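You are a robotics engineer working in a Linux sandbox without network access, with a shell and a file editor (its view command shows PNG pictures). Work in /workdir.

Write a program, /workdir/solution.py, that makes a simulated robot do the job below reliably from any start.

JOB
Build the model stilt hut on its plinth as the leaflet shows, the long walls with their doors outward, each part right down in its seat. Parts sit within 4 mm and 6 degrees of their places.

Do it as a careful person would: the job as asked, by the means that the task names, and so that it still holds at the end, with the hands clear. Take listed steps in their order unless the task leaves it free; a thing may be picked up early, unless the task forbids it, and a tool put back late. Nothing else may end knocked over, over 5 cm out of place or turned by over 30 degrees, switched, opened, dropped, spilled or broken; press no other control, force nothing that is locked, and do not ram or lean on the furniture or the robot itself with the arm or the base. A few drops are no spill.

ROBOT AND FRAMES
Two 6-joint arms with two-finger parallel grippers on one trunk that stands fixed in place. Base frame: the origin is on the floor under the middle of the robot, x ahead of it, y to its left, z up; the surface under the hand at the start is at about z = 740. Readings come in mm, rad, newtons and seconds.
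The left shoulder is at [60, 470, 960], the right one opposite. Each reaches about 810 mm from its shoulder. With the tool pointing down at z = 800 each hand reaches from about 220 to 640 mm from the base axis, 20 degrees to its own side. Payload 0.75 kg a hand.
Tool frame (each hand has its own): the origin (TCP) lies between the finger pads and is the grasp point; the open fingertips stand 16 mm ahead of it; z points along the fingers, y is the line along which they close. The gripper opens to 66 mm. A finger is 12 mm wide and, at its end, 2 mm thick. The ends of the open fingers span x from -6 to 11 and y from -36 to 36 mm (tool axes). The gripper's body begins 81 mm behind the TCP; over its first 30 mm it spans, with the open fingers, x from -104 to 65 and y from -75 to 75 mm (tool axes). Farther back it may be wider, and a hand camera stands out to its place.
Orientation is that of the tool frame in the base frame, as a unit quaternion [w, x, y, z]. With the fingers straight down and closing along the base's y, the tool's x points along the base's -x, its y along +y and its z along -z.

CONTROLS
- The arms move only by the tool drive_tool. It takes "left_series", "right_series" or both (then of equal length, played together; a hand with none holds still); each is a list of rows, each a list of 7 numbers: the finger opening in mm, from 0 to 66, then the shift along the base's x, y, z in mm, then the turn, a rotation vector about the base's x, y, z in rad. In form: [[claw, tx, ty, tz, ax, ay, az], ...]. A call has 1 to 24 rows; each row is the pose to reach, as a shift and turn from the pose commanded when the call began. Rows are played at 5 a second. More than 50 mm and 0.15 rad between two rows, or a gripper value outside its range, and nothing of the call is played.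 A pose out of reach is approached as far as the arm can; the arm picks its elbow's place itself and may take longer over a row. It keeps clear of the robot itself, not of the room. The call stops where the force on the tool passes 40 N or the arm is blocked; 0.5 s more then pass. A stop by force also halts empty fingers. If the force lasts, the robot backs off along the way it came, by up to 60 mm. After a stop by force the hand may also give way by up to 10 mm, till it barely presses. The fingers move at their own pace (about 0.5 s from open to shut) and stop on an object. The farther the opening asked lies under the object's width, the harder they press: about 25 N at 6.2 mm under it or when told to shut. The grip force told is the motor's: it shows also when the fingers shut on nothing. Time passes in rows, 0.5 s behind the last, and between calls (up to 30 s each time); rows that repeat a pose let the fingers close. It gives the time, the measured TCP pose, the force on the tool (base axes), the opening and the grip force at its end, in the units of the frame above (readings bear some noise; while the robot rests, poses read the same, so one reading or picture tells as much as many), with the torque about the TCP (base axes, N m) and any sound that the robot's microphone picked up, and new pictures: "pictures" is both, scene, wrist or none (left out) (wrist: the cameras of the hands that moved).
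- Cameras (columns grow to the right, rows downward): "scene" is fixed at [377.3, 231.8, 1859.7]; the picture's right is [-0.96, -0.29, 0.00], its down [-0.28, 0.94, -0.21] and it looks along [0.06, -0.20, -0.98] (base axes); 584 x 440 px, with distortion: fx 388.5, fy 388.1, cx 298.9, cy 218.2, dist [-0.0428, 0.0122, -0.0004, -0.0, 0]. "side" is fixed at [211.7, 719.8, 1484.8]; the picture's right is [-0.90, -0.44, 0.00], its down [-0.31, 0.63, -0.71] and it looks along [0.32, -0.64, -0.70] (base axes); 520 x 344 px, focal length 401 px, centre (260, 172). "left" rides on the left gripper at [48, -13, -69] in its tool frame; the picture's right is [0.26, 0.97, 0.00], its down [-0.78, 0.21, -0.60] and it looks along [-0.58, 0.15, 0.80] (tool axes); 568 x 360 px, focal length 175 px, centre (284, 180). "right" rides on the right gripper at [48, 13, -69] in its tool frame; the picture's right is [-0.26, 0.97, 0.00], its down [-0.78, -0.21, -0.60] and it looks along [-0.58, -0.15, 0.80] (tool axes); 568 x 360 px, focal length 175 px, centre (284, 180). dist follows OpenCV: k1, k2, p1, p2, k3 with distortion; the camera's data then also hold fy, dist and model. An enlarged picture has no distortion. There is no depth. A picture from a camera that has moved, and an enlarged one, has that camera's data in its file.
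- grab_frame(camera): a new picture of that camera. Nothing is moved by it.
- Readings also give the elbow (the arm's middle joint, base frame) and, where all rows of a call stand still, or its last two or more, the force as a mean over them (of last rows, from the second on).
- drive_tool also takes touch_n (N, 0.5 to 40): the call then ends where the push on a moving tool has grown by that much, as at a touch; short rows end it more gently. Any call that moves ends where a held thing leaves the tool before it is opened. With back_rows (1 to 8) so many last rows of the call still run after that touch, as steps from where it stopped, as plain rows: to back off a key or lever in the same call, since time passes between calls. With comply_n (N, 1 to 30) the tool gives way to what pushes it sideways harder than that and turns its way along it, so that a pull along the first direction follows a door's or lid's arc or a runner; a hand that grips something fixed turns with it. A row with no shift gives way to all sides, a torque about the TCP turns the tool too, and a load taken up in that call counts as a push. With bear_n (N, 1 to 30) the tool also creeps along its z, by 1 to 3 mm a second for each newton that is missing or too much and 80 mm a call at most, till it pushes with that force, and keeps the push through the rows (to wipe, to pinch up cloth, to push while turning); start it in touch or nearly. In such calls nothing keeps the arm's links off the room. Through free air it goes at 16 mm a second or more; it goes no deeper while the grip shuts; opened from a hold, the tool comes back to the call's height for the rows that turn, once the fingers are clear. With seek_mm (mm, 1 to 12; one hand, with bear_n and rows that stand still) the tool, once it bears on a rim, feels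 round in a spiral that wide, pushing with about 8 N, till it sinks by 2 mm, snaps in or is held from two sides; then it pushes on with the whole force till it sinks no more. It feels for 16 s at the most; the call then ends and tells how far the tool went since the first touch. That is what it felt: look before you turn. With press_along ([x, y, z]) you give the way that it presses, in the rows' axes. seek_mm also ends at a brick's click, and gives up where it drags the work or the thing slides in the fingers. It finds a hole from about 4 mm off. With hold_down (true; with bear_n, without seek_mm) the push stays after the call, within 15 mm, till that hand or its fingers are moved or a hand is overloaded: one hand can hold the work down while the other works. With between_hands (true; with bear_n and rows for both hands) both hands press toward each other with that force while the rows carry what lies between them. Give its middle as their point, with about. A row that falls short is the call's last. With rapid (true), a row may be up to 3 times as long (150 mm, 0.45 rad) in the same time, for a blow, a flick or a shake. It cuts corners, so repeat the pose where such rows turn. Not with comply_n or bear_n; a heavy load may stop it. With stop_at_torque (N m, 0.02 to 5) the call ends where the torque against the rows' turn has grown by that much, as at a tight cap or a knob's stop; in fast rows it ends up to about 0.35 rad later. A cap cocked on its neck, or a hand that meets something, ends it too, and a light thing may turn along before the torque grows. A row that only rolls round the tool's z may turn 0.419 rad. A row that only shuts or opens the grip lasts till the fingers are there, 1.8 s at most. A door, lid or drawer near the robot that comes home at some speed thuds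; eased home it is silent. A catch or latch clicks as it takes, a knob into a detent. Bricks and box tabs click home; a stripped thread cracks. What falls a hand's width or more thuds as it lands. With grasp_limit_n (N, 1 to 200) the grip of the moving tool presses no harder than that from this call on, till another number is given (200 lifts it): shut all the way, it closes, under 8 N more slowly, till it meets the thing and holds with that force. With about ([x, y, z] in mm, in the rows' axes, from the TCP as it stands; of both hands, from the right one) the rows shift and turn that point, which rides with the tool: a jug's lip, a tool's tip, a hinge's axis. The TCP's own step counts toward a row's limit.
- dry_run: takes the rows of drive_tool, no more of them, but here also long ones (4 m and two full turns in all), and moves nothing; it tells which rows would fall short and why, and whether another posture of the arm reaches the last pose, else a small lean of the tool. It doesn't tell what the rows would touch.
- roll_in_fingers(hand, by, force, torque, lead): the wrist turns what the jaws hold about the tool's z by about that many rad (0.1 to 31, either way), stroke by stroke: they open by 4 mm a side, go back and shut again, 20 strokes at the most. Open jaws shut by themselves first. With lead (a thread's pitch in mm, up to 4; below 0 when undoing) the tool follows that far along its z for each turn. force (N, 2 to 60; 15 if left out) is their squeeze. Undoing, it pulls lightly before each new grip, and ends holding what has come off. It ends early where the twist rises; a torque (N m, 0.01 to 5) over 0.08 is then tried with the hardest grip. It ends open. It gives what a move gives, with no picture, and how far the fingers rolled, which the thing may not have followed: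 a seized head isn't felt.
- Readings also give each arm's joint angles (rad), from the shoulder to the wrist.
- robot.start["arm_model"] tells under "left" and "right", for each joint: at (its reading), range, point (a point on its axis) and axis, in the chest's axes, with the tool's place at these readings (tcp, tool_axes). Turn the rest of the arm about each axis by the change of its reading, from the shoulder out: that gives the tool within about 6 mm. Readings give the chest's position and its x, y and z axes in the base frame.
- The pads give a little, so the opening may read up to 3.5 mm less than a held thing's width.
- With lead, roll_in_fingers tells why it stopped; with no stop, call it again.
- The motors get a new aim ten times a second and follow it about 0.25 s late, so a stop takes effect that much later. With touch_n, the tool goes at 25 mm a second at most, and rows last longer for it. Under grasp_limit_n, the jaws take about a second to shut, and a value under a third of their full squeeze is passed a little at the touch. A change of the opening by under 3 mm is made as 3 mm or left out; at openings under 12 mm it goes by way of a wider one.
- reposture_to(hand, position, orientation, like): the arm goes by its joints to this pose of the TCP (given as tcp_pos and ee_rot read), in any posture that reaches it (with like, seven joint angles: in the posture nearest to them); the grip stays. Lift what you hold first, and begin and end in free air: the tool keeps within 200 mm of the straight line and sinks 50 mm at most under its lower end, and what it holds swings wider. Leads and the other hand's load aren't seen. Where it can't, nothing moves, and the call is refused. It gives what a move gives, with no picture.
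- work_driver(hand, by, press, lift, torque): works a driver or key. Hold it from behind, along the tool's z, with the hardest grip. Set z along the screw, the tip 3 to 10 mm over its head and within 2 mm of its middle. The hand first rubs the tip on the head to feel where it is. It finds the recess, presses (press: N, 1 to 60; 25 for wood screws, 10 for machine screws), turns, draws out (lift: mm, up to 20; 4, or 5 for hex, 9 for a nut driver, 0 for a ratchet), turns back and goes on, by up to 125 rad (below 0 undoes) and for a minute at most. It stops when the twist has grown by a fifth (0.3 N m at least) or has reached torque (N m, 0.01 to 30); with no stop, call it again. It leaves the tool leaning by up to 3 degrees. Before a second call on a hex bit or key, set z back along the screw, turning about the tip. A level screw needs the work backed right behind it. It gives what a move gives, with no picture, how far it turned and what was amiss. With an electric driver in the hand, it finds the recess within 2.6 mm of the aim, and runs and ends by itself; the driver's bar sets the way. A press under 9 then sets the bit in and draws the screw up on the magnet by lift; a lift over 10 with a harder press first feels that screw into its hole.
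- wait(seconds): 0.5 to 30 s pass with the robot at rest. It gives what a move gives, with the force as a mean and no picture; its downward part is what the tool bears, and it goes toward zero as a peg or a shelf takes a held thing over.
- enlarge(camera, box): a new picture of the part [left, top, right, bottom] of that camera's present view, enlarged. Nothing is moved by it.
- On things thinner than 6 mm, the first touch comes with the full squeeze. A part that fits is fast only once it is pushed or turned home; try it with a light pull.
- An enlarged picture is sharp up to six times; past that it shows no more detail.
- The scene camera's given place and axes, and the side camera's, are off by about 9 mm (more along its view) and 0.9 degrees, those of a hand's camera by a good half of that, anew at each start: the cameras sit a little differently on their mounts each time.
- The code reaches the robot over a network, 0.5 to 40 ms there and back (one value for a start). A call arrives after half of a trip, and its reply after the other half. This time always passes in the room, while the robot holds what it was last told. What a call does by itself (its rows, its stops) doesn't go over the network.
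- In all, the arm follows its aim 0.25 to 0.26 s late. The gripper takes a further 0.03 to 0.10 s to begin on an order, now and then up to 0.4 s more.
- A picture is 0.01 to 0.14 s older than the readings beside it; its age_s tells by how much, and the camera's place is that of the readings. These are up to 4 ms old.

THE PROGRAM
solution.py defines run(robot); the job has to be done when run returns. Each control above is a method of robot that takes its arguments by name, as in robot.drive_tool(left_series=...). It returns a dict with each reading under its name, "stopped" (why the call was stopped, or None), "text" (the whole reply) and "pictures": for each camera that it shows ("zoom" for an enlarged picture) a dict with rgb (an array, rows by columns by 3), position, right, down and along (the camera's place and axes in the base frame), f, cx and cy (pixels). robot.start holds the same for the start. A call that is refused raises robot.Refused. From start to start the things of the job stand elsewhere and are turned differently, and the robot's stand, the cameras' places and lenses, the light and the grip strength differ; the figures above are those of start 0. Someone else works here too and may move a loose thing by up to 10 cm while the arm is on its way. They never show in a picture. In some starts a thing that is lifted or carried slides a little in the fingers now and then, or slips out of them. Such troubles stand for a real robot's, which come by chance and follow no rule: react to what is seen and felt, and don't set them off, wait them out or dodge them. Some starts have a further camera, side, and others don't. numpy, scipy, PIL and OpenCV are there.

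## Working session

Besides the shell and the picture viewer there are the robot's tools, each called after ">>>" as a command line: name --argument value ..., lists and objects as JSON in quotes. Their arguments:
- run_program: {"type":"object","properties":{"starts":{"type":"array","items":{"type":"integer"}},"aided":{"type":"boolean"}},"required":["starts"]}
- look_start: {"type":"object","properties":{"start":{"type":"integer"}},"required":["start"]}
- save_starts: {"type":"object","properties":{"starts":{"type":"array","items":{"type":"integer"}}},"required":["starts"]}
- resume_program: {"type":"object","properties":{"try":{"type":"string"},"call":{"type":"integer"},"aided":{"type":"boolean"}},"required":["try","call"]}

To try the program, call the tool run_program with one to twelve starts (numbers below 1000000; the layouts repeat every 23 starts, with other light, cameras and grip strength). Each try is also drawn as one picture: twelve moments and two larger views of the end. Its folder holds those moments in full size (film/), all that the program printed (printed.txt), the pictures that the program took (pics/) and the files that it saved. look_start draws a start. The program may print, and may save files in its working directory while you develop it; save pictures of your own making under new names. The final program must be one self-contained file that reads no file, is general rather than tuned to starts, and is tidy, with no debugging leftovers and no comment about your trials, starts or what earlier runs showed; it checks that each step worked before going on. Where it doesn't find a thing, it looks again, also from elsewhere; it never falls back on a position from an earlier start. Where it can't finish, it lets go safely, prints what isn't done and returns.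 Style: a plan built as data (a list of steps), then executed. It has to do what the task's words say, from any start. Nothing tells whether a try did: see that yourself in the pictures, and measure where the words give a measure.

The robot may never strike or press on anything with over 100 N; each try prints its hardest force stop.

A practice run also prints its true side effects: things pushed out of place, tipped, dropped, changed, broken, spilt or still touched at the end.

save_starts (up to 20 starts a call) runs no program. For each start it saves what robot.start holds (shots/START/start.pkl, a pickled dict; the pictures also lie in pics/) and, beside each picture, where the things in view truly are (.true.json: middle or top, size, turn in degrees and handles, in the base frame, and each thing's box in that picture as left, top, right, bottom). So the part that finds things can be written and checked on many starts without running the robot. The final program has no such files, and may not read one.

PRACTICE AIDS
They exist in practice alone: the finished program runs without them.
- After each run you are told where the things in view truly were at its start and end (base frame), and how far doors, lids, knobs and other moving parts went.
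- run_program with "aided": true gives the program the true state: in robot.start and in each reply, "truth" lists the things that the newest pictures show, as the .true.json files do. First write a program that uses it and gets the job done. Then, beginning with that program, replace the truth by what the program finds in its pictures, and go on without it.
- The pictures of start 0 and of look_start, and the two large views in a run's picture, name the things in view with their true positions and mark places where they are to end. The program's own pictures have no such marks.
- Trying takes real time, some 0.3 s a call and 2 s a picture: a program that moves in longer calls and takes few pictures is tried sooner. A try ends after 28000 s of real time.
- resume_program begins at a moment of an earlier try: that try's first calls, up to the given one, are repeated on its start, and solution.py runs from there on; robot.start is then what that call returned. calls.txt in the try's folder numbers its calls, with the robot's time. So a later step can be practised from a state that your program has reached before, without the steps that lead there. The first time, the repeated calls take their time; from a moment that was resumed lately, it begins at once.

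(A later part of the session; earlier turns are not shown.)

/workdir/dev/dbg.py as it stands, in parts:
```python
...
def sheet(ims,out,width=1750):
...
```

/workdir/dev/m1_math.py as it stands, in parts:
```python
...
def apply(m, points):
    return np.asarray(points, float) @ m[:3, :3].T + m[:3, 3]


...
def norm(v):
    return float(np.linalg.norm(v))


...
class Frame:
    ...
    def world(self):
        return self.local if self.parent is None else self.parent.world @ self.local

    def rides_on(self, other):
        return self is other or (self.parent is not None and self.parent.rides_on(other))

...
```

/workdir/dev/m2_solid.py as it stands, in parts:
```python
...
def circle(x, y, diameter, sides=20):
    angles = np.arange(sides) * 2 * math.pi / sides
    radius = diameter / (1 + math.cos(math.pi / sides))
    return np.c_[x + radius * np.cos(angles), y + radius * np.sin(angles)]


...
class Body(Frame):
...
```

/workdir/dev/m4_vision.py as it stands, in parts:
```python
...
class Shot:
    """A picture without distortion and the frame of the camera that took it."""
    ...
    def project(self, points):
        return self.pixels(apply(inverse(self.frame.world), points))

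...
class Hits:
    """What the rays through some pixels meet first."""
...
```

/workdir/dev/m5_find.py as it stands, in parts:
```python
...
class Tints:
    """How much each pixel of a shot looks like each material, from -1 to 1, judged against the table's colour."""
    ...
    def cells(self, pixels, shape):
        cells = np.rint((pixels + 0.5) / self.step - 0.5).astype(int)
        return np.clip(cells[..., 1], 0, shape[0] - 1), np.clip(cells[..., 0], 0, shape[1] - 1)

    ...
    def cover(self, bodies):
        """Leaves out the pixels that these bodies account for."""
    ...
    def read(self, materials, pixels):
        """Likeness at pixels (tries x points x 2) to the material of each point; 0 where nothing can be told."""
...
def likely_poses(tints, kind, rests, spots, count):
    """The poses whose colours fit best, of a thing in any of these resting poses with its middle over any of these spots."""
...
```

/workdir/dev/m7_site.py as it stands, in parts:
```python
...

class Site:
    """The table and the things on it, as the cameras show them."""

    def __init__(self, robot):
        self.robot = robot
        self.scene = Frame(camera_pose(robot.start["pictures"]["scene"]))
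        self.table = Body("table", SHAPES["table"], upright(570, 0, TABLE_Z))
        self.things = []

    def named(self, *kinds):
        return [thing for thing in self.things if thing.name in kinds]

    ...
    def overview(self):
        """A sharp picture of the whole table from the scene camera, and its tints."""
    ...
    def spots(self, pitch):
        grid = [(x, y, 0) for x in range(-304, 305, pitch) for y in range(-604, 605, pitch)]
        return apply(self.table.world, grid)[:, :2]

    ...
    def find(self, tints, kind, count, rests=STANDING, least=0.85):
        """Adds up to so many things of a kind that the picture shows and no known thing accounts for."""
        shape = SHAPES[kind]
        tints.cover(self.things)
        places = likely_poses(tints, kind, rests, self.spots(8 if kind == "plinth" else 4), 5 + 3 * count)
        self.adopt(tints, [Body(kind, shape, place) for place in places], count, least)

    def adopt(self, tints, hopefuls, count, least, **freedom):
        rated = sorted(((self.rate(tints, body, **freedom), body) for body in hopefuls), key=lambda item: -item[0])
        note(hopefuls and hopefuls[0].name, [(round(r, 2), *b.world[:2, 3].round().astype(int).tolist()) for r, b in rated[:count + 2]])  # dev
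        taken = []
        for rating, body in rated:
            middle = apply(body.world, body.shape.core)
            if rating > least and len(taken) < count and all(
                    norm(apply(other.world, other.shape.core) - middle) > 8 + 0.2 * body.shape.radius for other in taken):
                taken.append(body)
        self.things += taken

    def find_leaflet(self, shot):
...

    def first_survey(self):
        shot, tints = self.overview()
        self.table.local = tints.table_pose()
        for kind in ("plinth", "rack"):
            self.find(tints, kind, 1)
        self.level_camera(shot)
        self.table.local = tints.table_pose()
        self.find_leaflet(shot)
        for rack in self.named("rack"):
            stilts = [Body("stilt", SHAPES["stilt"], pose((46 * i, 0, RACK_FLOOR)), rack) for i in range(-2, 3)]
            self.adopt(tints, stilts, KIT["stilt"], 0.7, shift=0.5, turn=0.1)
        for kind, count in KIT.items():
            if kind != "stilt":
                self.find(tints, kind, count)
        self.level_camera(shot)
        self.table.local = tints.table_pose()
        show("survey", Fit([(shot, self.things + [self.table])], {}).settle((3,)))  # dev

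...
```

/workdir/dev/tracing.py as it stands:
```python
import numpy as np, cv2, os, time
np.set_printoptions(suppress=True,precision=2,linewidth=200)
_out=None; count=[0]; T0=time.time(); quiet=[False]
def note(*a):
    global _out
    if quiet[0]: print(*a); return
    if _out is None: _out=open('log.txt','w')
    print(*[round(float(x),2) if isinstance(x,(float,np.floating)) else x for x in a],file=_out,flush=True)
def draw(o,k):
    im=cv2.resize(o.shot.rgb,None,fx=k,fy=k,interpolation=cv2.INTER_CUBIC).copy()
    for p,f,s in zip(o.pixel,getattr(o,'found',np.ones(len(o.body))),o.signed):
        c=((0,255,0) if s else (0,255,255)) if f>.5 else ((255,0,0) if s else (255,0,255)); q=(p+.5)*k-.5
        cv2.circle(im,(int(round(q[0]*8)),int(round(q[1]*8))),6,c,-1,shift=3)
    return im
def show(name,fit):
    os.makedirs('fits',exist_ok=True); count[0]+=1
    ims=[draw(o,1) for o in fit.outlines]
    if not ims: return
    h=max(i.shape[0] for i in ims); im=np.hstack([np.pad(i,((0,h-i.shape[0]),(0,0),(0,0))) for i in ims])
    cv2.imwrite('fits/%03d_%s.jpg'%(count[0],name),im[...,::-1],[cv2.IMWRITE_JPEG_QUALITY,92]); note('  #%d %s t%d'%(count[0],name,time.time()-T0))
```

>>> run_program --starts '[35,36,37,38,39,40,41,42,43,44,45]'

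```text
start 35: the program ran to its end; ended at 4 s after 14 calls; force stops 0; side effects: none; picture: runs/018_start35/film.png
truly, at the start (base frame, mm): hut plinth middle [540.0, -84.0, 755.0], turned 1.0 degrees; dark stilt middle [368.0, 144.0, 782.0], turned -87.0 degrees; dark stilt middle [371.0, 98.0, 782.0], turned -87.0 degrees; dark stilt middle [373.0, 52.0, 782.0], turned -87.0 degrees; dark stilt middle [376.0, 6.0, 782.0], turned -87.0 degrees; dark beam middle [580.0, 89.0, 754.0], turned -85.0 degrees; deck board middle [627.0, 348.0, 747.0], turned 51.0 degrees; long wall middle [339.0, -229.0, 768.0], turned 105.0 degrees; white end wall middle [472.0, -255.0, 764.0], turned 24.0 degrees; roof half middle [590.0, -245.0, 762.0], turned -90.0 degrees; white railing middle [445.0, -429.0, 756.0], turned 78.0 degrees; dark beam middle [486.0, 232.0, 754.0], turned 142.0 degrees; deck board middle [384.0, 404.0, 747.0], turned -144.0 degrees; long wall middle [393.0, -229.0, 768.0], turned -84.0 degrees; white end wall middle [552.0, -345.0, 764.0], turned -161.0 degrees; roof half middle [574.0, -454.0, 762.0], turned -7.0 degrees
truly, at the end (base frame, mm): hut plinth middle [540.0, -84.0, 755.0], turned 1.0 degrees; dark stilt middle [368.0, 144.0, 782.0], turned -87.0 degrees; dark stilt middle [371.0, 98.0, 782.0], turned -87.0 degrees; dark stilt middle [373.0, 52.0, 782.0], turned -87.0 degrees; dark stilt middle [376.0, 6.0, 782.0], turned -87.0 degrees; dark beam middle [580.0, 89.0, 754.0], turned -85.0 degrees; deck board middle [627.0, 348.0, 747.0], turned 51.0 degrees; long wall middle [339.0, -229.0, 768.0], turned 105.0 degrees; white end wall middle [472.0, -255.0, 764.0], turned 24.0 degrees; roof half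 middle [590.0, -245.0, 762.0], turned -90.0 degrees; white railing middle [445.0, -429.0, 756.0], turned 78.0 degrees; dark beam middle [486.0, 232.0, 754.0], turned 142.0 degrees; deck board middle [384.0, 404.0, 747.0], turned -144.0 degrees; long wall middle [393.0, -229.0, 768.0], turned -84.0 degrees; white end wall middle [552.0, -345.0, 764.0], turned -161.0 degrees; roof half middle [574.0, -454.0, 762.0], turned -7.0 degrees

start 36: the program ran to its end; ended at 4 s after 10 calls; force stops 0; side effects: none; picture: runs/018_start36/film.png
truly, at the start (base frame, mm): hut plinth middle [548.0, -25.0, 755.0], turned -91.0 degrees; dark stilt middle [385.0, 242.0, 782.0], turned -88.0 degrees; dark stilt middle [387.0, 196.0, 782.0], turned -88.0 degrees; dark stilt middle [389.0, 150.0, 782.0], turned -88.0 degrees; dark stilt middle [390.0, 104.0, 782.0], turned -88.0 degrees; dark beam middle [466.0, 344.0, 754.0], turned -7.0 degrees; deck board middle [529.0, 201.0, 747.0], turned -19.0 degrees; long wall middle [327.0, -198.0, 768.0], turned -127.0 degrees; white end wall middle [400.0, -69.0, 764.0], turned -111.0 degrees; roof half middle [600.0, -226.0, 762.0], turned -98.0 degrees; white railing middle [376.0, -437.0, 756.0], turned -95.0 degrees; dark beam middle [319.0, -11.0, 754.0], turned -173.0 degrees; deck board middle [596.0, 433.0, 747.0], turned -167.0 degrees; long wall middle [410.0, -230.0, 768.0], turned -81.0 degrees; white end wall middle [507.0, -317.0, 764.0], turned -144.0 degrees; roof half middle [632.0, -340.0, 762.0], turned 87.0 degrees
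truly, at the end (base frame, mm): hut plinth middle [548.0, -25.0, 755.0], turned -91.0 degrees; dark stilt middle [385.0, 242.0, 782.0], turned -88.0 degrees; dark stilt middle [387.0, 196.0, 782.0], turned -88.0 degrees; dark stilt middle [389.0, 150.0, 782.0], turned -88.0 degrees; dark stilt middle [390.0, 104.0, 782.0], turned -88.0 degrees; dark beam middle [466.0, 344.0, 754.0], turned -7.0 degrees; deck board middle [529.0, 201.0, 747.0], turned -19.0 degrees; long wall middle [327.0, -198.0, 768.0], turned -127.0 degrees; white end wall middle [400.0, -69.0, 764.0], turned -111.0 degrees; roof half middle [600.0, -226.0, 762.0], turned -98.0 degrees; white railing middle [376.0, -437.0, 756.0], turned -95.0 degrees; dark beam middle [319.0, -11.0, 754.0], turned -173.0 degrees; deck board middle [596.0, 433.0, 747.0], turned -167.0 degrees; long wall middle [410.0, -230.0, 768.0], turned -81.0 degrees; white end wall middle [507.0, -317.0, 764.0], turned -144.0 degrees; roof half middle [632.0, -340.0, 762.0], turned 87.0 degrees

start 37: the program ran to its end; ended at 4 s after 12 calls; force stops 0; side effects: none; picture: runs/018_start37/film.png
truly, at the start (base frame, mm): hut plinth middle [478.0, -70.0, 755.0], turned -90.0 degrees; dark stilt middle [323.0, 202.0, 782.0], turned -95.0 degrees; dark stilt middle [319.0, 156.0, 782.0], turned -95.0 degrees; dark stilt middle [315.0, 110.0, 782.0], turned -95.0 degrees; dark stilt middle [311.0, 65.0, 782.0], turned -95.0 degrees; dark beam middle [461.0, 115.0, 754.0], turned 83.0 degrees; deck board middle [668.0, 231.0, 747.0], turned -2.0 degrees; long wall middle [339.0, -316.0, 768.0], turned 90.0 degrees; white end wall middle [396.0, -207.0, 764.0], turned -98.0 degrees; roof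 half middle [557.0, -243.0, 762.0], turned -89.0 degrees; white railing middle [676.0, -449.0, 756.0], turned 32.0 degrees; dark beam middle [300.0, -117.0, 754.0], turned -89.0 degrees; deck board middle [426.0, 374.0, 747.0], turned -130.0 degrees; long wall middle [291.0, -252.0, 768.0], turned -101.0 degrees; white end wall middle [404.0, -239.0, 764.0], turned -91.0 degrees; roof half middle [664.0, -327.0, 762.0], turned 90.0 degrees
truly, at the end (base frame, mm): hut plinth middle [478.0, -70.0, 755.0], turned -90.0 degrees; dark stilt middle [323.0, 202.0, 782.0], turned -95.0 degrees; dark stilt middle [319.0, 156.0, 782.0], turned -95.0 degrees; dark stilt middle [315.0, 110.0, 782.0], turned -95.0 degrees; dark stilt middle [311.0, 65.0, 782.0], turned -95.0 degrees; dark beam middle [461.0, 115.0, 754.0], turned 83.0 degrees; deck board middle [668.0, 231.0, 747.0], turned -2.0 degrees; long wall middle [339.0, -316.0, 768.0], turned 90.0 degrees; white end wall middle [396.0, -207.0, 764.0], turned -98.0 degrees; roof half middle [557.0, -243.0, 762.0], turned -89.0 degrees; white railing middle [676.0, -449.0, 756.0], turned 32.0 degrees; dark beam middle [300.0, -117.0, 754.0], turned -89.0 degrees; deck board middle [426.0, 374.0, 747.0], turned -130.0 degrees; long wall middle [291.0, -252.0, 768.0], turned -101.0 degrees; white end wall middle [404.0, -239.0, 764.0], turned -91.0 degrees; roof half middle [664.0, -327.0, 762.0], turned 90.0 degrees

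start 38: the program ran to its end; ended at 4 s after 14 calls; force stops 0; side effects: none; picture: runs/018_start38/film.png
truly, at the start (base frame, mm): hut plinth middle [485.0, -102.0, 755.0], turned -92.0 degrees; dark stilt middle [310.0, 170.0, 782.0], turned -96.0 degrees; dark stilt middle [305.0, 124.0, 782.0], turned -96.0 degrees; dark stilt middle [300.0, 79.0, 782.0], turned -96.0 degrees; dark stilt middle [295.0, 33.0, 782.0], turned -96.0 degrees; dark beam middle [450.0, 64.0, 754.0], turned -88.0 degrees; deck board middle [501.0, 151.0, 747.0], turned 6.0 degrees; long wall middle [327.0, -279.0, 768.0], turned 103.0 degrees; white end wall middle [473.0, -327.0, 764.0], turned 176.0 degrees; roof half middle [406.0, -617.0, 762.0], turned -28.0 degrees; white railing middle [464.0, -426.0, 756.0], turned -90.0 degrees; dark beam middle [280.0, -89.0, 754.0], turned 5.0 degrees; deck board middle [445.0, 301.0, 747.0], turned 141.0 degrees; long wall middle [413.0, -335.0, 768.0], turned -75.0 degrees; white end wall middle [422.0, -494.0, 764.0], turned 46.0 degrees; roof half middle [624.0, -427.0, 762.0], turned 96.0 degrees
truly, at the end (base frame, mm): hut plinth middle [485.0, -102.0, 755.0], turned -92.0 degrees; dark stilt middle [310.0, 170.0, 782.0], turned -96.0 degrees; dark stilt middle [305.0, 124.0, 782.0], turned -96.0 degrees; dark stilt middle [300.0, 79.0, 782.0], turned -96.0 degrees; dark stilt middle [295.0, 33.0, 782.0], turned -96.0 degrees; dark beam middle [450.0, 64.0, 754.0], turned -88.0 degrees; deck board middle [501.0, 151.0, 747.0], turned 6.0 degrees; long wall middle [327.0, -279.0, 768.0], turned 103.0 degrees; white end wall middle [473.0, -327.0, 764.0], turned 176.0 degrees; roof half middle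 [406.0, -617.0, 762.0], turned -28.0 degrees; white railing middle [464.0, -426.0, 756.0], turned -90.0 degrees; dark beam middle [280.0, -89.0, 754.0], turned 5.0 degrees; deck board middle [445.0, 301.0, 747.0], turned 141.0 degrees; long wall middle [413.0, -335.0, 768.0], turned -75.0 degrees; white end wall middle [422.0, -494.0, 764.0], turned 46.0 degrees; roof half middle [624.0, -427.0, 762.0], turned 96.0 degrees

start 39: the program ran to its end; ended at 4 s after 15 calls; force stops 0; side effects: none; picture: runs/018_start39/film.png
truly, at the start (base frame, mm): hut plinth middle [419.0, 25.0, 755.0], turned -167.0 degrees; dark stilt middle [315.0, 321.0, 782.0], turned -90.0 degrees; dark stilt middle [315.0, 275.0, 782.0], turned -90.0 degrees; dark stilt middle [315.0, 229.0, 782.0], turned -90.0 degrees; dark stilt middle [315.0, 183.0, 782.0], turned -90.0 degrees; dark beam middle [419.0, 223.0, 754.0], turned 90.0 degrees; deck board middle [461.0, 328.0, 747.0], turned -11.0 degrees; long wall middle [292.0, -187.0, 768.0], turned -82.0 degrees; white end wall middle [422.0, -146.0, 764.0], turned -78.0 degrees; roof half middle [551.0, -188.0, 762.0], turned 126.0 degrees; white railing middle [475.0, -428.0, 756.0], turned -179.0 degrees; dark beam middle [665.0, 325.0, 754.0], turned -166.0 degrees; deck board middle [481.0, 461.0, 747.0], turned -34.0 degrees; long wall middle [370.0, -179.0, 768.0], turned 95.0 degrees; white end wall middle [383.0, -303.0, 764.0], turned -124.0 degrees; roof half middle [557.0, -308.0, 762.0], turned 69.0 degrees
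truly, at the end (base frame, mm): hut plinth middle [419.0, 25.0, 755.0], turned -167.0 degrees; dark stilt middle [315.0, 321.0, 782.0], turned -90.0 degrees; dark stilt middle [315.0, 275.0, 782.0], turned -90.0 degrees; dark stilt middle [315.0, 229.0, 782.0], turned -90.0 degrees; dark stilt middle [315.0, 183.0, 782.0], turned -90.0 degrees; dark beam middle [419.0, 223.0, 754.0], turned 90.0 degrees; deck board middle [461.0, 328.0, 747.0], turned -11.0 degrees; long wall middle [292.0, -187.0, 768.0], turned -82.0 degrees; white end wall middle [422.0, -146.0, 764.0], turned -78.0 degrees; roof half middle [551.0, -188.0, 762.0], turned 126.0 degrees; white railing middle [475.0, -428.0, 756.0], turned -179.0 degrees; dark beam middle [665.0, 325.0, 754.0], turned -166.0 degrees; deck board middle [481.0, 461.0, 747.0], turned -34.0 degrees; long wall middle [370.0, -179.0, 768.0], turned 95.0 degrees; white end wall middle [383.0, -303.0, 764.0], turned -124.0 degrees; roof half middle [557.0, -308.0, 762.0], turned 69.0 degrees

start 40: the program ran to its end; ended at 4 s after 13 calls; force stops 0; side effects: none; picture: runs/018_start40/film.png
truly, at the start (base frame, mm): hut plinth middle [477.0, 76.0, 755.0], turned 175.0 degrees; dark stilt middle [321.0, 310.0, 782.0], turned -91.0 degrees; dark stilt middle [320.0, 264.0, 782.0], turned -91.0 degrees; dark stilt middle [319.0, 218.0, 782.0], turned -91.0 degrees; dark stilt middle [319.0, 172.0, 782.0], turned -91.0 degrees; dark beam middle [437.0, 333.0, 754.0], turned -89.0 degrees; deck board middle [508.0, 429.0, 747.0], turned -4.0 degrees; long wall middle [305.0, -127.0, 768.0], turned -76.0 degrees; white end wall middle [424.0, -95.0, 764.0], turned -41.0 degrees; roof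 half middle [290.0, 7.0, 762.0], turned -75.0 degrees; white railing middle [451.0, -388.0, 756.0], turned -169.0 degrees; dark beam middle [269.0, 261.0, 754.0], turned 2.0 degrees; deck board middle [425.0, 559.0, 747.0], turned 40.0 degrees; long wall middle [363.0, -145.0, 768.0], turned 81.0 degrees; white end wall middle [519.0, -135.0, 764.0], turned 80.0 degrees; roof half middle [551.0, -246.0, 762.0], turned -10.0 degrees
truly, at the end (base frame, mm): hut plinth middle [477.0, 76.0, 755.0], turned 175.0 degrees; dark stilt middle [321.0, 310.0, 782.0], turned -91.0 degrees; dark stilt middle [320.0, 264.0, 782.0], turned -91.0 degrees; dark stilt middle [319.0, 218.0, 782.0], turned -91.0 degrees; dark stilt middle [319.0, 172.0, 782.0], turned -91.0 degrees; dark beam middle [437.0, 333.0, 754.0], turned -89.0 degrees; deck board middle [508.0, 429.0, 747.0], turned -4.0 degrees; long wall middle [305.0, -127.0, 768.0], turned -76.0 degrees; white end wall middle [424.0, -95.0, 764.0], turned -41.0 degrees; roof half middle [290.0, 7.0, 762.0], turned -75.0 degrees; white railing middle [451.0, -388.0, 756.0], turned -169.0 degrees; dark beam middle [269.0, 261.0, 754.0], turned 2.0 degrees; deck board middle [425.0, 559.0, 747.0], turned 40.0 degrees; long wall middle [363.0, -145.0, 768.0], turned 81.0 degrees; white end wall middle [519.0, -135.0, 764.0], turned 80.0 degrees; roof half middle [551.0, -246.0, 762.0], turned -10.0 degrees

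start 41: the program ran to its end; ended at 4 s after 12 calls; force stops 0; side effects: none; picture: runs/018_start41/film.png
truly, at the start (base frame, mm): hut plinth middle [458.0, 73.0, 755.0], turned -90.0 degrees; dark stilt middle [290.0, 380.0, 782.0], turned -93.0 degrees; dark stilt middle [287.0, 334.0, 782.0], turned -93.0 degrees; dark stilt middle [285.0, 288.0, 782.0], turned -93.0 degrees; dark stilt middle [282.0, 242.0, 782.0], turned -93.0 degrees; dark beam middle [410.0, 253.0, 754.0], turned -125.0 degrees; deck board middle [464.0, 371.0, 747.0], turned 1.0 degrees; long wall middle [318.0, -60.0, 768.0], turned -81.0 degrees; white end wall middle [431.0, -85.0, 764.0], turned 109.0 degrees; roof half middle [542.0, -124.0, 762.0], turned -91.0 degrees; white railing middle [474.0, -240.0, 756.0], turned -102.0 degrees; dark beam middle [299.0, 522.0, 754.0], turned -23.0 degrees; deck board middle [564.0, 494.0, 747.0], turned 167.0 degrees; long wall middle [369.0, -115.0, 768.0], turned -91.0 degrees; white end wall middle [448.0, -179.0, 764.0], turned 178.0 degrees; roof half middle [616.0, -228.0, 762.0], turned 129.0 degrees
truly, at the end (base frame, mm): hut plinth middle [458.0, 73.0, 755.0], turned -90.0 degrees; dark stilt middle [290.0, 380.0, 782.0], turned -93.0 degrees; dark stilt middle [287.0, 334.0, 782.0], turned -93.0 degrees; dark stilt middle [285.0, 288.0, 782.0], turned -93.0 degrees; dark stilt middle [282.0, 242.0, 782.0], turned -93.0 degrees; dark beam middle [410.0, 253.0, 754.0], turned -125.0 degrees; deck board middle [464.0, 371.0, 747.0], turned 1.0 degrees; long wall middle [318.0, -60.0, 768.0], turned -81.0 degrees; white end wall middle [431.0, -85.0, 764.0], turned 109.0 degrees; roof half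 middle [542.0, -124.0, 762.0], turned -91.0 degrees; white railing middle [474.0, -240.0, 756.0], turned -102.0 degrees; dark beam middle [299.0, 522.0, 754.0], turned -23.0 degrees; deck board middle [564.0, 494.0, 747.0], turned 167.0 degrees; long wall middle [369.0, -115.0, 768.0], turned -91.0 degrees; white end wall middle [448.0, -179.0, 764.0], turned 178.0 degrees; roof half middle [616.0, -228.0, 762.0], turned 129.0 degrees

start 42: the program ran to its end; ended at 4 s after 12 calls; force stops 0; side effects: none; picture: runs/018_start42/film.png
truly, at the start (base frame, mm): hut plinth middle [546.0, -133.0, 755.0], turned 97.0 degrees; dark stilt middle [365.0, 88.0, 782.0], turned -100.0 degrees; dark stilt middle [357.0, 43.0, 782.0], turned -100.0 degrees; dark stilt middle [349.0, -2.0, 782.0], turned -100.0 degrees; dark stilt middle [342.0, -48.0, 782.0], turned -100.0 degrees; dark beam middle [477.0, 31.0, 754.0], turned 100.0 degrees; deck board middle [510.0, 170.0, 747.0], turned 10.0 degrees; long wall middle [340.0, -301.0, 768.0], turned 129.0 degrees; white end wall middle [529.0, -302.0, 764.0], turned -34.0 degrees; roof half middle [610.0, -300.0, 762.0], turned -90.0 degrees; white railing middle [382.0, -424.0, 756.0], turned -97.0 degrees; dark beam middle [490.0, 79.0, 754.0], turned -88.0 degrees; deck board middle [575.0, 352.0, 747.0], turned 15.0 degrees; long wall middle [441.0, -324.0, 768.0], turned -88.0 degrees; white end wall middle [498.0, -362.0, 764.0], turned -99.0 degrees; roof half middle [596.0, -408.0, 762.0], turned 89.0 degrees
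truly, at the end (base frame, mm): hut plinth middle [546.0, -133.0, 755.0], turned 97.0 degrees; dark stilt middle [365.0, 88.0, 782.0], turned -100.0 degrees; dark stilt middle [357.0, 43.0, 782.0], turned -100.0 degrees; dark stilt middle [349.0, -2.0, 782.0], turned -100.0 degrees; dark stilt middle [342.0, -48.0, 782.0], turned -100.0 degrees; dark beam middle [477.0, 31.0, 754.0], turned 100.0 degrees; deck board middle [510.0, 170.0, 747.0], turned 10.0 degrees; long wall middle [340.0, -301.0, 768.0], turned 129.0 degrees; white end wall middle [529.0, -302.0, 764.0], turned -34.0 degrees; roof half middle [610.0, -300.0, 762.0], turned -90.0 degrees; white railing middle [382.0, -424.0, 756.0], turned -97.0 degrees; dark beam middle [490.0, 79.0, 754.0], turned -88.0 degrees; deck board middle [575.0, 352.0, 747.0], turned 15.0 degrees; long wall middle [441.0, -324.0, 768.0], turned -88.0 degrees; white end wall middle [498.0, -362.0, 764.0], turned -99.0 degrees; roof half middle [596.0, -408.0, 762.0], turned 89.0 degrees

start 43: the program ran to its end; ended at 4 s after 12 calls; force stops 0; side effects: none; picture: runs/018_start43/film.png
truly, at the start (base frame, mm): hut plinth middle [484.0, 24.0, 755.0], turned -89.0 degrees; dark stilt middle [292.0, 340.0, 782.0], turned -93.0 degrees; dark stilt middle [290.0, 294.0, 782.0], turned -93.0 degrees; dark stilt middle [288.0, 248.0, 782.0], turned -93.0 degrees; dark stilt middle [285.0, 202.0, 782.0], turned -93.0 degrees; dark beam middle [399.0, 328.0, 754.0], turned 130.0 degrees; deck board middle [633.0, 306.0, 747.0], turned 177.0 degrees; long wall middle [301.0, -237.0, 768.0], turned -81.0 degrees; white end wall middle [520.0, -171.0, 764.0], turned -89.0 degrees; roof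 half middle [546.0, -384.0, 762.0], turned 123.0 degrees; white railing middle [456.0, -278.0, 756.0], turned 123.0 degrees; dark beam middle [314.0, 38.0, 754.0], turned -9.0 degrees; deck board middle [490.0, 453.0, 747.0], turned -12.0 degrees; long wall middle [357.0, -184.0, 768.0], turned 78.0 degrees; white end wall middle [359.0, -271.0, 764.0], turned 109.0 degrees; roof half middle [416.0, -435.0, 762.0], turned -94.0 degrees
truly, at the end (base frame, mm): hut plinth middle [484.0, 24.0, 755.0], turned -89.0 degrees; dark stilt middle [292.0, 340.0, 782.0], turned -93.0 degrees; dark stilt middle [290.0, 294.0, 782.0], turned -93.0 degrees; dark stilt middle [288.0, 248.0, 782.0], turned -93.0 degrees; dark stilt middle [285.0, 202.0, 782.0], turned -93.0 degrees; dark beam middle [399.0, 328.0, 754.0], turned 130.0 degrees; deck board middle [633.0, 306.0, 747.0], turned 177.0 degrees; long wall middle [301.0, -237.0, 768.0], turned -81.0 degrees; white end wall middle [520.0, -171.0, 764.0], turned -89.0 degrees; roof half middle [546.0, -384.0, 762.0], turned 123.0 degrees; white railing middle [456.0, -278.0, 756.0], turned 123.0 degrees; dark beam middle [314.0, 38.0, 754.0], turned -9.0 degrees; deck board middle [490.0, 453.0, 747.0], turned -12.0 degrees; long wall middle [357.0, -184.0, 768.0], turned 78.0 degrees; white end wall middle [359.0, -271.0, 764.0], turned 109.0 degrees; roof half middle [416.0, -435.0, 762.0], turned -94.0 degrees

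start 44: the program ran to its end; ended at 4 s after 14 calls; force stops 0; side effects: none; picture: runs/018_start44/film.png
truly, at the start (base frame, mm): hut plinth middle [577.0, 30.0, 755.0], turned -90.0 degrees; dark stilt middle [457.0, 326.0, 782.0], turned -90.0 degrees; dark stilt middle [457.0, 280.0, 782.0], turned -90.0 degrees; dark stilt middle [457.0, 234.0, 782.0], turned -90.0 degrees; dark stilt middle [457.0, 188.0, 782.0], turned -90.0 degrees; dark beam middle [376.0, 65.0, 754.0], turned -17.0 degrees; deck board middle [734.0, 392.0, 747.0], turned 138.0 degrees; long wall middle [408.0, -228.0, 768.0], turned -76.0 degrees; white end wall middle [639.0, -171.0, 764.0], turned 33.0 degrees; roof half middle [587.0, -403.0, 762.0], turned -62.0 degrees; white railing middle [354.0, -118.0, 756.0], turned 9.0 degrees; dark beam middle [569.0, 317.0, 754.0], turned 69.0 degrees; deck board middle [504.0, 468.0, 747.0], turned 25.0 degrees; long wall middle [498.0, -160.0, 768.0], turned -91.0 degrees; white end wall middle [573.0, -246.0, 764.0], turned -120.0 degrees; roof half middle [690.0, -241.0, 762.0], turned -90.0 degrees
truly, at the end (base frame, mm): hut plinth middle [577.0, 30.0, 755.0], turned -90.0 degrees; dark stilt middle [457.0, 326.0, 782.0], turned -90.0 degrees; dark stilt middle [457.0, 280.0, 782.0], turned -90.0 degrees; dark stilt middle [457.0, 234.0, 782.0], turned -90.0 degrees; dark stilt middle [457.0, 188.0, 782.0], turned -90.0 degrees; dark beam middle [376.0, 65.0, 754.0], turned -17.0 degrees; deck board middle [734.0, 392.0, 747.0], turned 138.0 degrees; long wall middle [408.0, -228.0, 768.0], turned -76.0 degrees; white end wall middle [639.0, -171.0, 764.0], turned 33.0 degrees; roof half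 middle [587.0, -403.0, 762.0], turned -62.0 degrees; white railing middle [354.0, -118.0, 756.0], turned 9.0 degrees; dark beam middle [569.0, 317.0, 754.0], turned 69.0 degrees; deck board middle [504.0, 468.0, 747.0], turned 25.0 degrees; long wall middle [498.0, -160.0, 768.0], turned -91.0 degrees; white end wall middle [573.0, -246.0, 764.0], turned -120.0 degrees; roof half middle [690.0, -241.0, 762.0], turned -90.0 degrees

start 45: the program ran to its end; ended at 3 s after 14 calls; force stops 0; side effects: none; picture: runs/018_start45/film.png
truly, at the start (base frame, mm): hut plinth middle [581.0, -11.0, 755.0], turned -105.0 degrees; dark stilt middle [393.0, 280.0, 782.0], turned -92.0 degrees; dark stilt middle [391.0, 234.0, 782.0], turned -92.0 degrees; dark stilt middle [390.0, 188.0, 782.0], turned -92.0 degrees; dark stilt middle [388.0, 143.0, 782.0], turned -92.0 degrees; dark beam middle [551.0, 153.0, 754.0], turned -95.0 degrees; deck board middle [583.0, 291.0, 747.0], turned 180.0 degrees; long wall middle [385.0, -215.0, 768.0], turned -76.0 degrees; white end wall middle [561.0, -172.0, 764.0], turned -108.0 degrees; roof half middle [395.0, 54.0, 762.0], turned 161.0 degrees; white railing middle [408.0, -346.0, 756.0], turned 111.0 degrees; dark beam middle [531.0, 210.0, 754.0], turned -81.0 degrees; deck board middle [569.0, 415.0, 747.0], turned 29.0 degrees; long wall middle [462.0, -222.0, 768.0], turned -93.0 degrees; white end wall middle [423.0, -114.0, 764.0], turned 28.0 degrees; roof half middle [670.0, -325.0, 762.0], turned 89.0 degrees
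truly, at the end (base frame, mm): hut plinth middle [581.0, -11.0, 755.0], turned -105.0 degrees; dark stilt middle [393.0, 280.0, 782.0], turned -92.0 degrees; dark stilt middle [391.0, 234.0, 782.0], turned -92.0 degrees; dark stilt middle [390.0, 188.0, 782.0], turned -92.0 degrees; dark stilt middle [388.0, 143.0, 782.0], turned -92.0 degrees; dark beam middle [551.0, 153.0, 754.0], turned -95.0 degrees; deck board middle [583.0, 291.0, 747.0], turned 180.0 degrees; long wall middle [385.0, -215.0, 768.0], turned -76.0 degrees; white end wall middle [561.0, -172.0, 764.0], turned -108.0 degrees; roof half middle [395.0, 54.0, 762.0], turned 161.0 degrees; white railing middle [408.0, -346.0, 756.0], turned 111.0 degrees; dark beam middle [531.0, 210.0, 754.0], turned -81.0 degrees; deck board middle [569.0, 415.0, 747.0], turned 29.0 degrees; long wall middle [462.0, -222.0, 768.0], turned -93.0 degrees; white end wall middle [423.0, -114.0, 764.0], turned 28.0 degrees; roof half middle [670.0, -325.0, 762.0], turned 89.0 degrees
```

```bash
cd /workdir; ls runs/*/over.pkl | wc -l
```

```text
23
```

```bash
cd /workdir && python3 - <<'EOF'
import re
s=open('dev/m7_site.py').read()
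s=s.replace('''    def first_survey(self):
        shot, tints = self.overview()
''','''    def first_survey(self):
        shot, tints = self.overview()
''')
s=s.replace('''        shape = SHAPES[kind]
        tints.cover(self.things)
        places = likely_poses(tints, kind, rests, self.spots(8 if kind == "plinth" else 4), 5 + 3 * count)
        self.adopt(tints, [Body(kind, shape, place) for place in places], count, least)
''','''        while count > 0:
            tints.cover(self.things)
            places = likely_poses(tints, kind, rests, self.spots(8 if kind == "plinth" else 4), 5 + 3 * count)
            taken = self.adopt(tints, [Body(kind, SHAPES[kind], place) for place in places], count, least)
            count = count - taken if taken else 0
''')
s=s.replace('''        taken = []
        for rating, body in rated:
            middle = apply(body.world, body.shape.core)
            if rating > least and len(taken) < count and all(
                    norm(apply(other.world, other.shape.core) - middle) > 8 + 0.2 * body.shape.radius for other in taken):
                taken.append(body)
        self.things += taken
''','''        taken = 0
        for rating, body in rated:
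            if rating > max(least, 0.7 * rated[0][0]) and taken < count and not self.clashes(body):
                self.things.append(body)
                body.rating = rating  # dev
                taken += 1
        return taken

    def clashes(self, body):
        """Whether a body would stand where another one stands."""
        own = footprint(body)
        return any(cv2.intersectConvexConvex(own, footprint(other))[0] > 0.15 * cv2.contourArea(own)
                   for other in self.things if other is not body and not body.rides_on(other))
''')
s=s.replace('''class Site:''','''def footprint(body):
    return cv2.convexHull(apply(body.world, body.shape.corners)[:, :2].astype(np.float32))


class Site:''')
open('dev/m7_site.py','w').write(s)
EOF
cat > dev/t22.py <<'EOF'
"offline survey on all layouts"
import os; os.environ['OMP_NUM_THREADS']='1'; os.environ['OPENBLAS_NUM_THREADS']='1'
import sys; sys.path.insert(0,'/workdir/dev')
import tracing
from m7_site import *
import m7_site
import pickle,glob,time,json,multiprocessing as mp
cv2.setNumThreads(1)
class R: pass
def load(n):
    d=pickle.load(open(glob.glob('runs/01[78]_start%d/over.pkl'%n)[0],'rb')); r=R(); r.start=d['start']; s=Site(r)
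    shot=Shot(d['pic'],s.scene); s.overview=lambda:(shot,Tints(shot,norm(s.scene.world[:3,3]-s.table.world[:3,3])))
    return s,shot
def one(n):
    s,shot=load(n); log=[]; m7_site.note=lambda *a:log.append(a)
    m7_site.show=lambda name,fit:cv2.imwrite('v/sv%d.jpg'%n,tracing.draw(fit.outlines[0],1)[...,::-1])
    t=time.time(); s.first_survey(); t=time.time()-t
    miss={k:c-len(s.named(k)) for k,c in KIT.items() if c!=len(s.named(k))}
    pickle.dump((s.table.local,s.scene.local,[(b.name,b.world) for b in s.things]),open('v/lay%d.pkl'%n,'wb'))
    return '%d t%.0f miss %s low %s'%(n,t,miss,[(b.name,round(float(b.rating),2)) for b in s.things if getattr(b,'rating',2)<1.35])
if __name__=='__main__':
    ns=[int(a) for a in sys.argv[1:]] or range(23,46)
    with mp.Pool(2) as p:
        for r in p.imap(one,ns): print(r,flush=True)
EOF
python3 dev/t22.py
```

```text
23 t14 miss {} low [('flag', 1.28)]
24 t15 miss {} low [('stilt', 1.32), ('stilt', 1.31), ('stilt', 1.31), ('end', 1.3), ('end', 1.26)]
25 t14 miss {'flag': 1} low []
26 t15 miss {'flag': 1} low [('railing', 1.02)]
27 t12 miss {} low [('wall', 1.29), ('end', 1.27), ('end', 1.23), ('flag', 1.04)]
28 t15 miss {} low [('railing', 1.08), ('end', 1.23)]
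29 t14 miss {} low [('end', 1.26), ('flag', 1.35)]
30 t14 miss {} low [('flag', 0.86)]
31 t14 miss {} low [('wall', 1.2), ('railing', 1.31), ('end', 1.34), ('end', 1.08), ('flag', 1.35)]
32 t14 miss {} low [('end', 1.34)]
33 t15 miss {} low [('stilt', 1.33), ('railing', 1.1), ('flag', 1.32)]
34 t18 miss {'flag': 1, 'stilt': 2} low [('railing', 1.21), ('end', 1.18)]
35 t14 miss {} low [('stilt', 1.35), ('stilt', 1.31)]
36 t14 miss {} low [('stilt', 1.35), ('stilt', 1.3), ('flag', 1.32)]
37 t15 miss {'end': 1} low [('end', 0.96), ('flag', 1.0)]
38 t15 miss {} low [('end', 1.27), ('end', 1.2), ('flag', 1.24)]
39 t15 miss {} low [('end', 1.19), ('end', 1.18)]
40 t14 miss {} low [('railing', 1.15), ('railing', 1.1), ('end', 1.17), ('end', 1.01)]
41 t15 miss {'railing': 2, 'end': 2, 'flag': 1} low [('boat', 1.29)]
42 t13 miss {'flag': 1} low [('railing', 1.16), ('end', 1.32), ('end', 1.08)]
43 t14 miss {'end': 1} low [('end', 1.29), ('flag', 1.18)]
44 t14 miss {} low [('end', 1.3), ('end', 1.13), ('flag', 1.17)]
45 t13 miss {} low [('stilt', 1.32), ('end', 1.17), ('end', 1.16), ('flag', 1.32)]
```

```bash
cd /workdir && python3 - <<'EOF'
import cv2,numpy as np
ims=[]
for n in (25,26,34,37,41,42):
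    im=cv2.imread('v/sv%d.jpg'%n); k=880/im.shape[1]; im=cv2.resize(im,None,fx=k,fy=k,interpolation=cv2.INTER_AREA); cv2.putText(im,str(n),(10,30),0,1,(0,0,255),2); ims.append(im[:700])
import sys; sys.path.insert(0,'dev')
from dbg import sheet
sheet([i[...,::-1] for i in ims],'v/a.png',1770)
EOF
```

```text
(no output)
```

View /workdir/v/a.png

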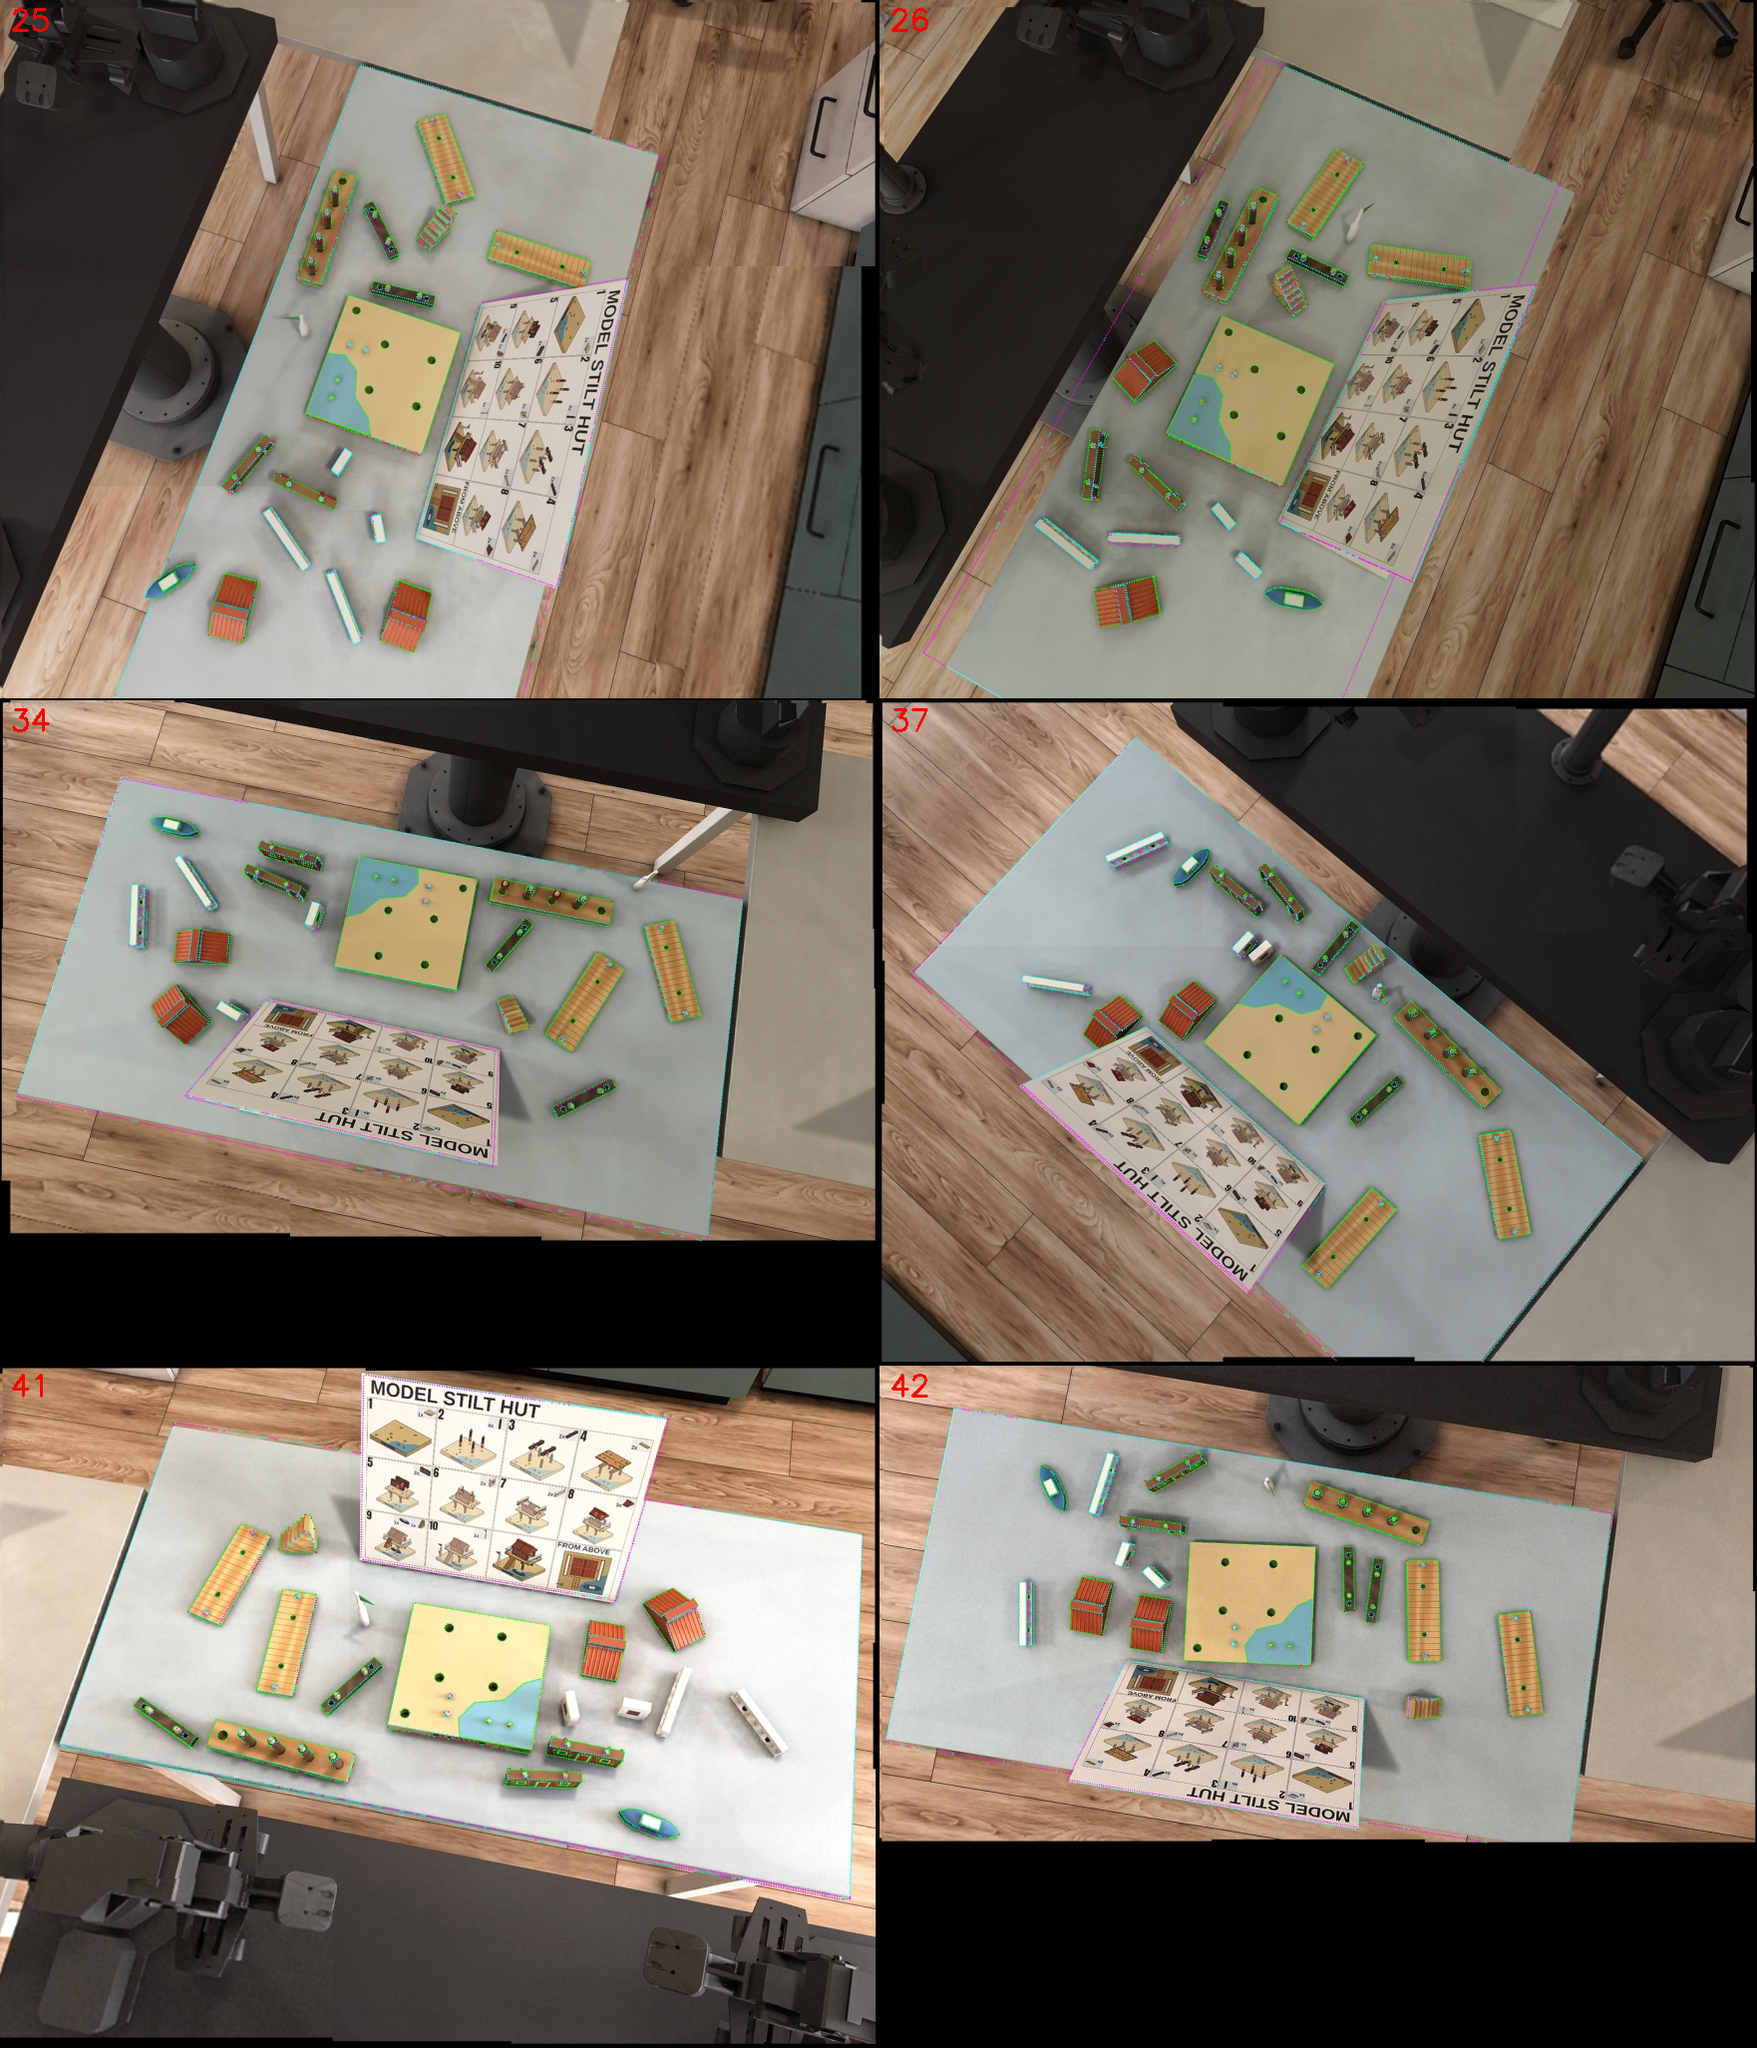

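```bash
cd /workdir && cat > dev/t23.py <<'EOF'
import sys; sys.path.insert(0,'/workdir/dev')
from t22 import *
np.set_printoptions(suppress=True,precision=2,linewidth=200)
from dbg import sheet
ims=[]
for n in range(23,46):
    s,shot=load(n); tab,cam,th=pickle.load(open('v/lay%d.pkl'%n,'rb')); s.scene.local=cam; s.table.local=tab
    B=[Body(k,SHAPES[k],m) for k,m in th]+[s.table]; T=s.overview()[1]
    px=[]
    for b in B:
        if b.name in('end','railing','flag'):
            c=shot.project(apply(b.world,b.shape.corners)); lo=c.min(0)-10; hi=c.max(0)+10
            px.append(np.stack(np.meshgrid(np.arange(lo[0],hi[0],2),np.arange(lo[1],hi[1],2)),-1).reshape(-1,2))
    im=np.full((300,300,3),255,np.uint8)
    if px:
        px=np.vstack(px); hs=[Hits(shot,B,px+d) for d in((0,0),(2,0),(-2,0),(0,2),(0,-2))]; h=hs[0]
        same=np.all([(g.material==h.material)&((g.normal*h.normal).sum(1)>.8) for g in hs],0); t=T.tint[T.cells(px,T.tint.shape)]
        W=MATERIALS.index('white')
        for m,c in (((h.material==0),(120,120,120)),((h.material==W)&(h.normal[:,2]>.8),(255,0,0)),((h.material==W)&(h.normal[:,2]<.8),(0,0,255))):
            for v in t[m&same][::2]: cv2.circle(im,(int(80+600*(v[0]-v[1])),int(100-200*v[2])),0,c,-1)
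    cv2.line(im,(80,0),(80,300),(0,200,0)); cv2.line(im,(0,100),(300,100),(0,200,0)); cv2.line(im,(140,90),(140,110),(0,200,0)); cv2.line(im,(70,200),(90,200),(0,200,0)); cv2.putText(im,str(n),(5,15),0,.5,(0,0,0)); ims.append(im)
sheet(ims,'v/a.png',1820)
EOF
python3 dev/t23.py
```

```text
(no output)
```

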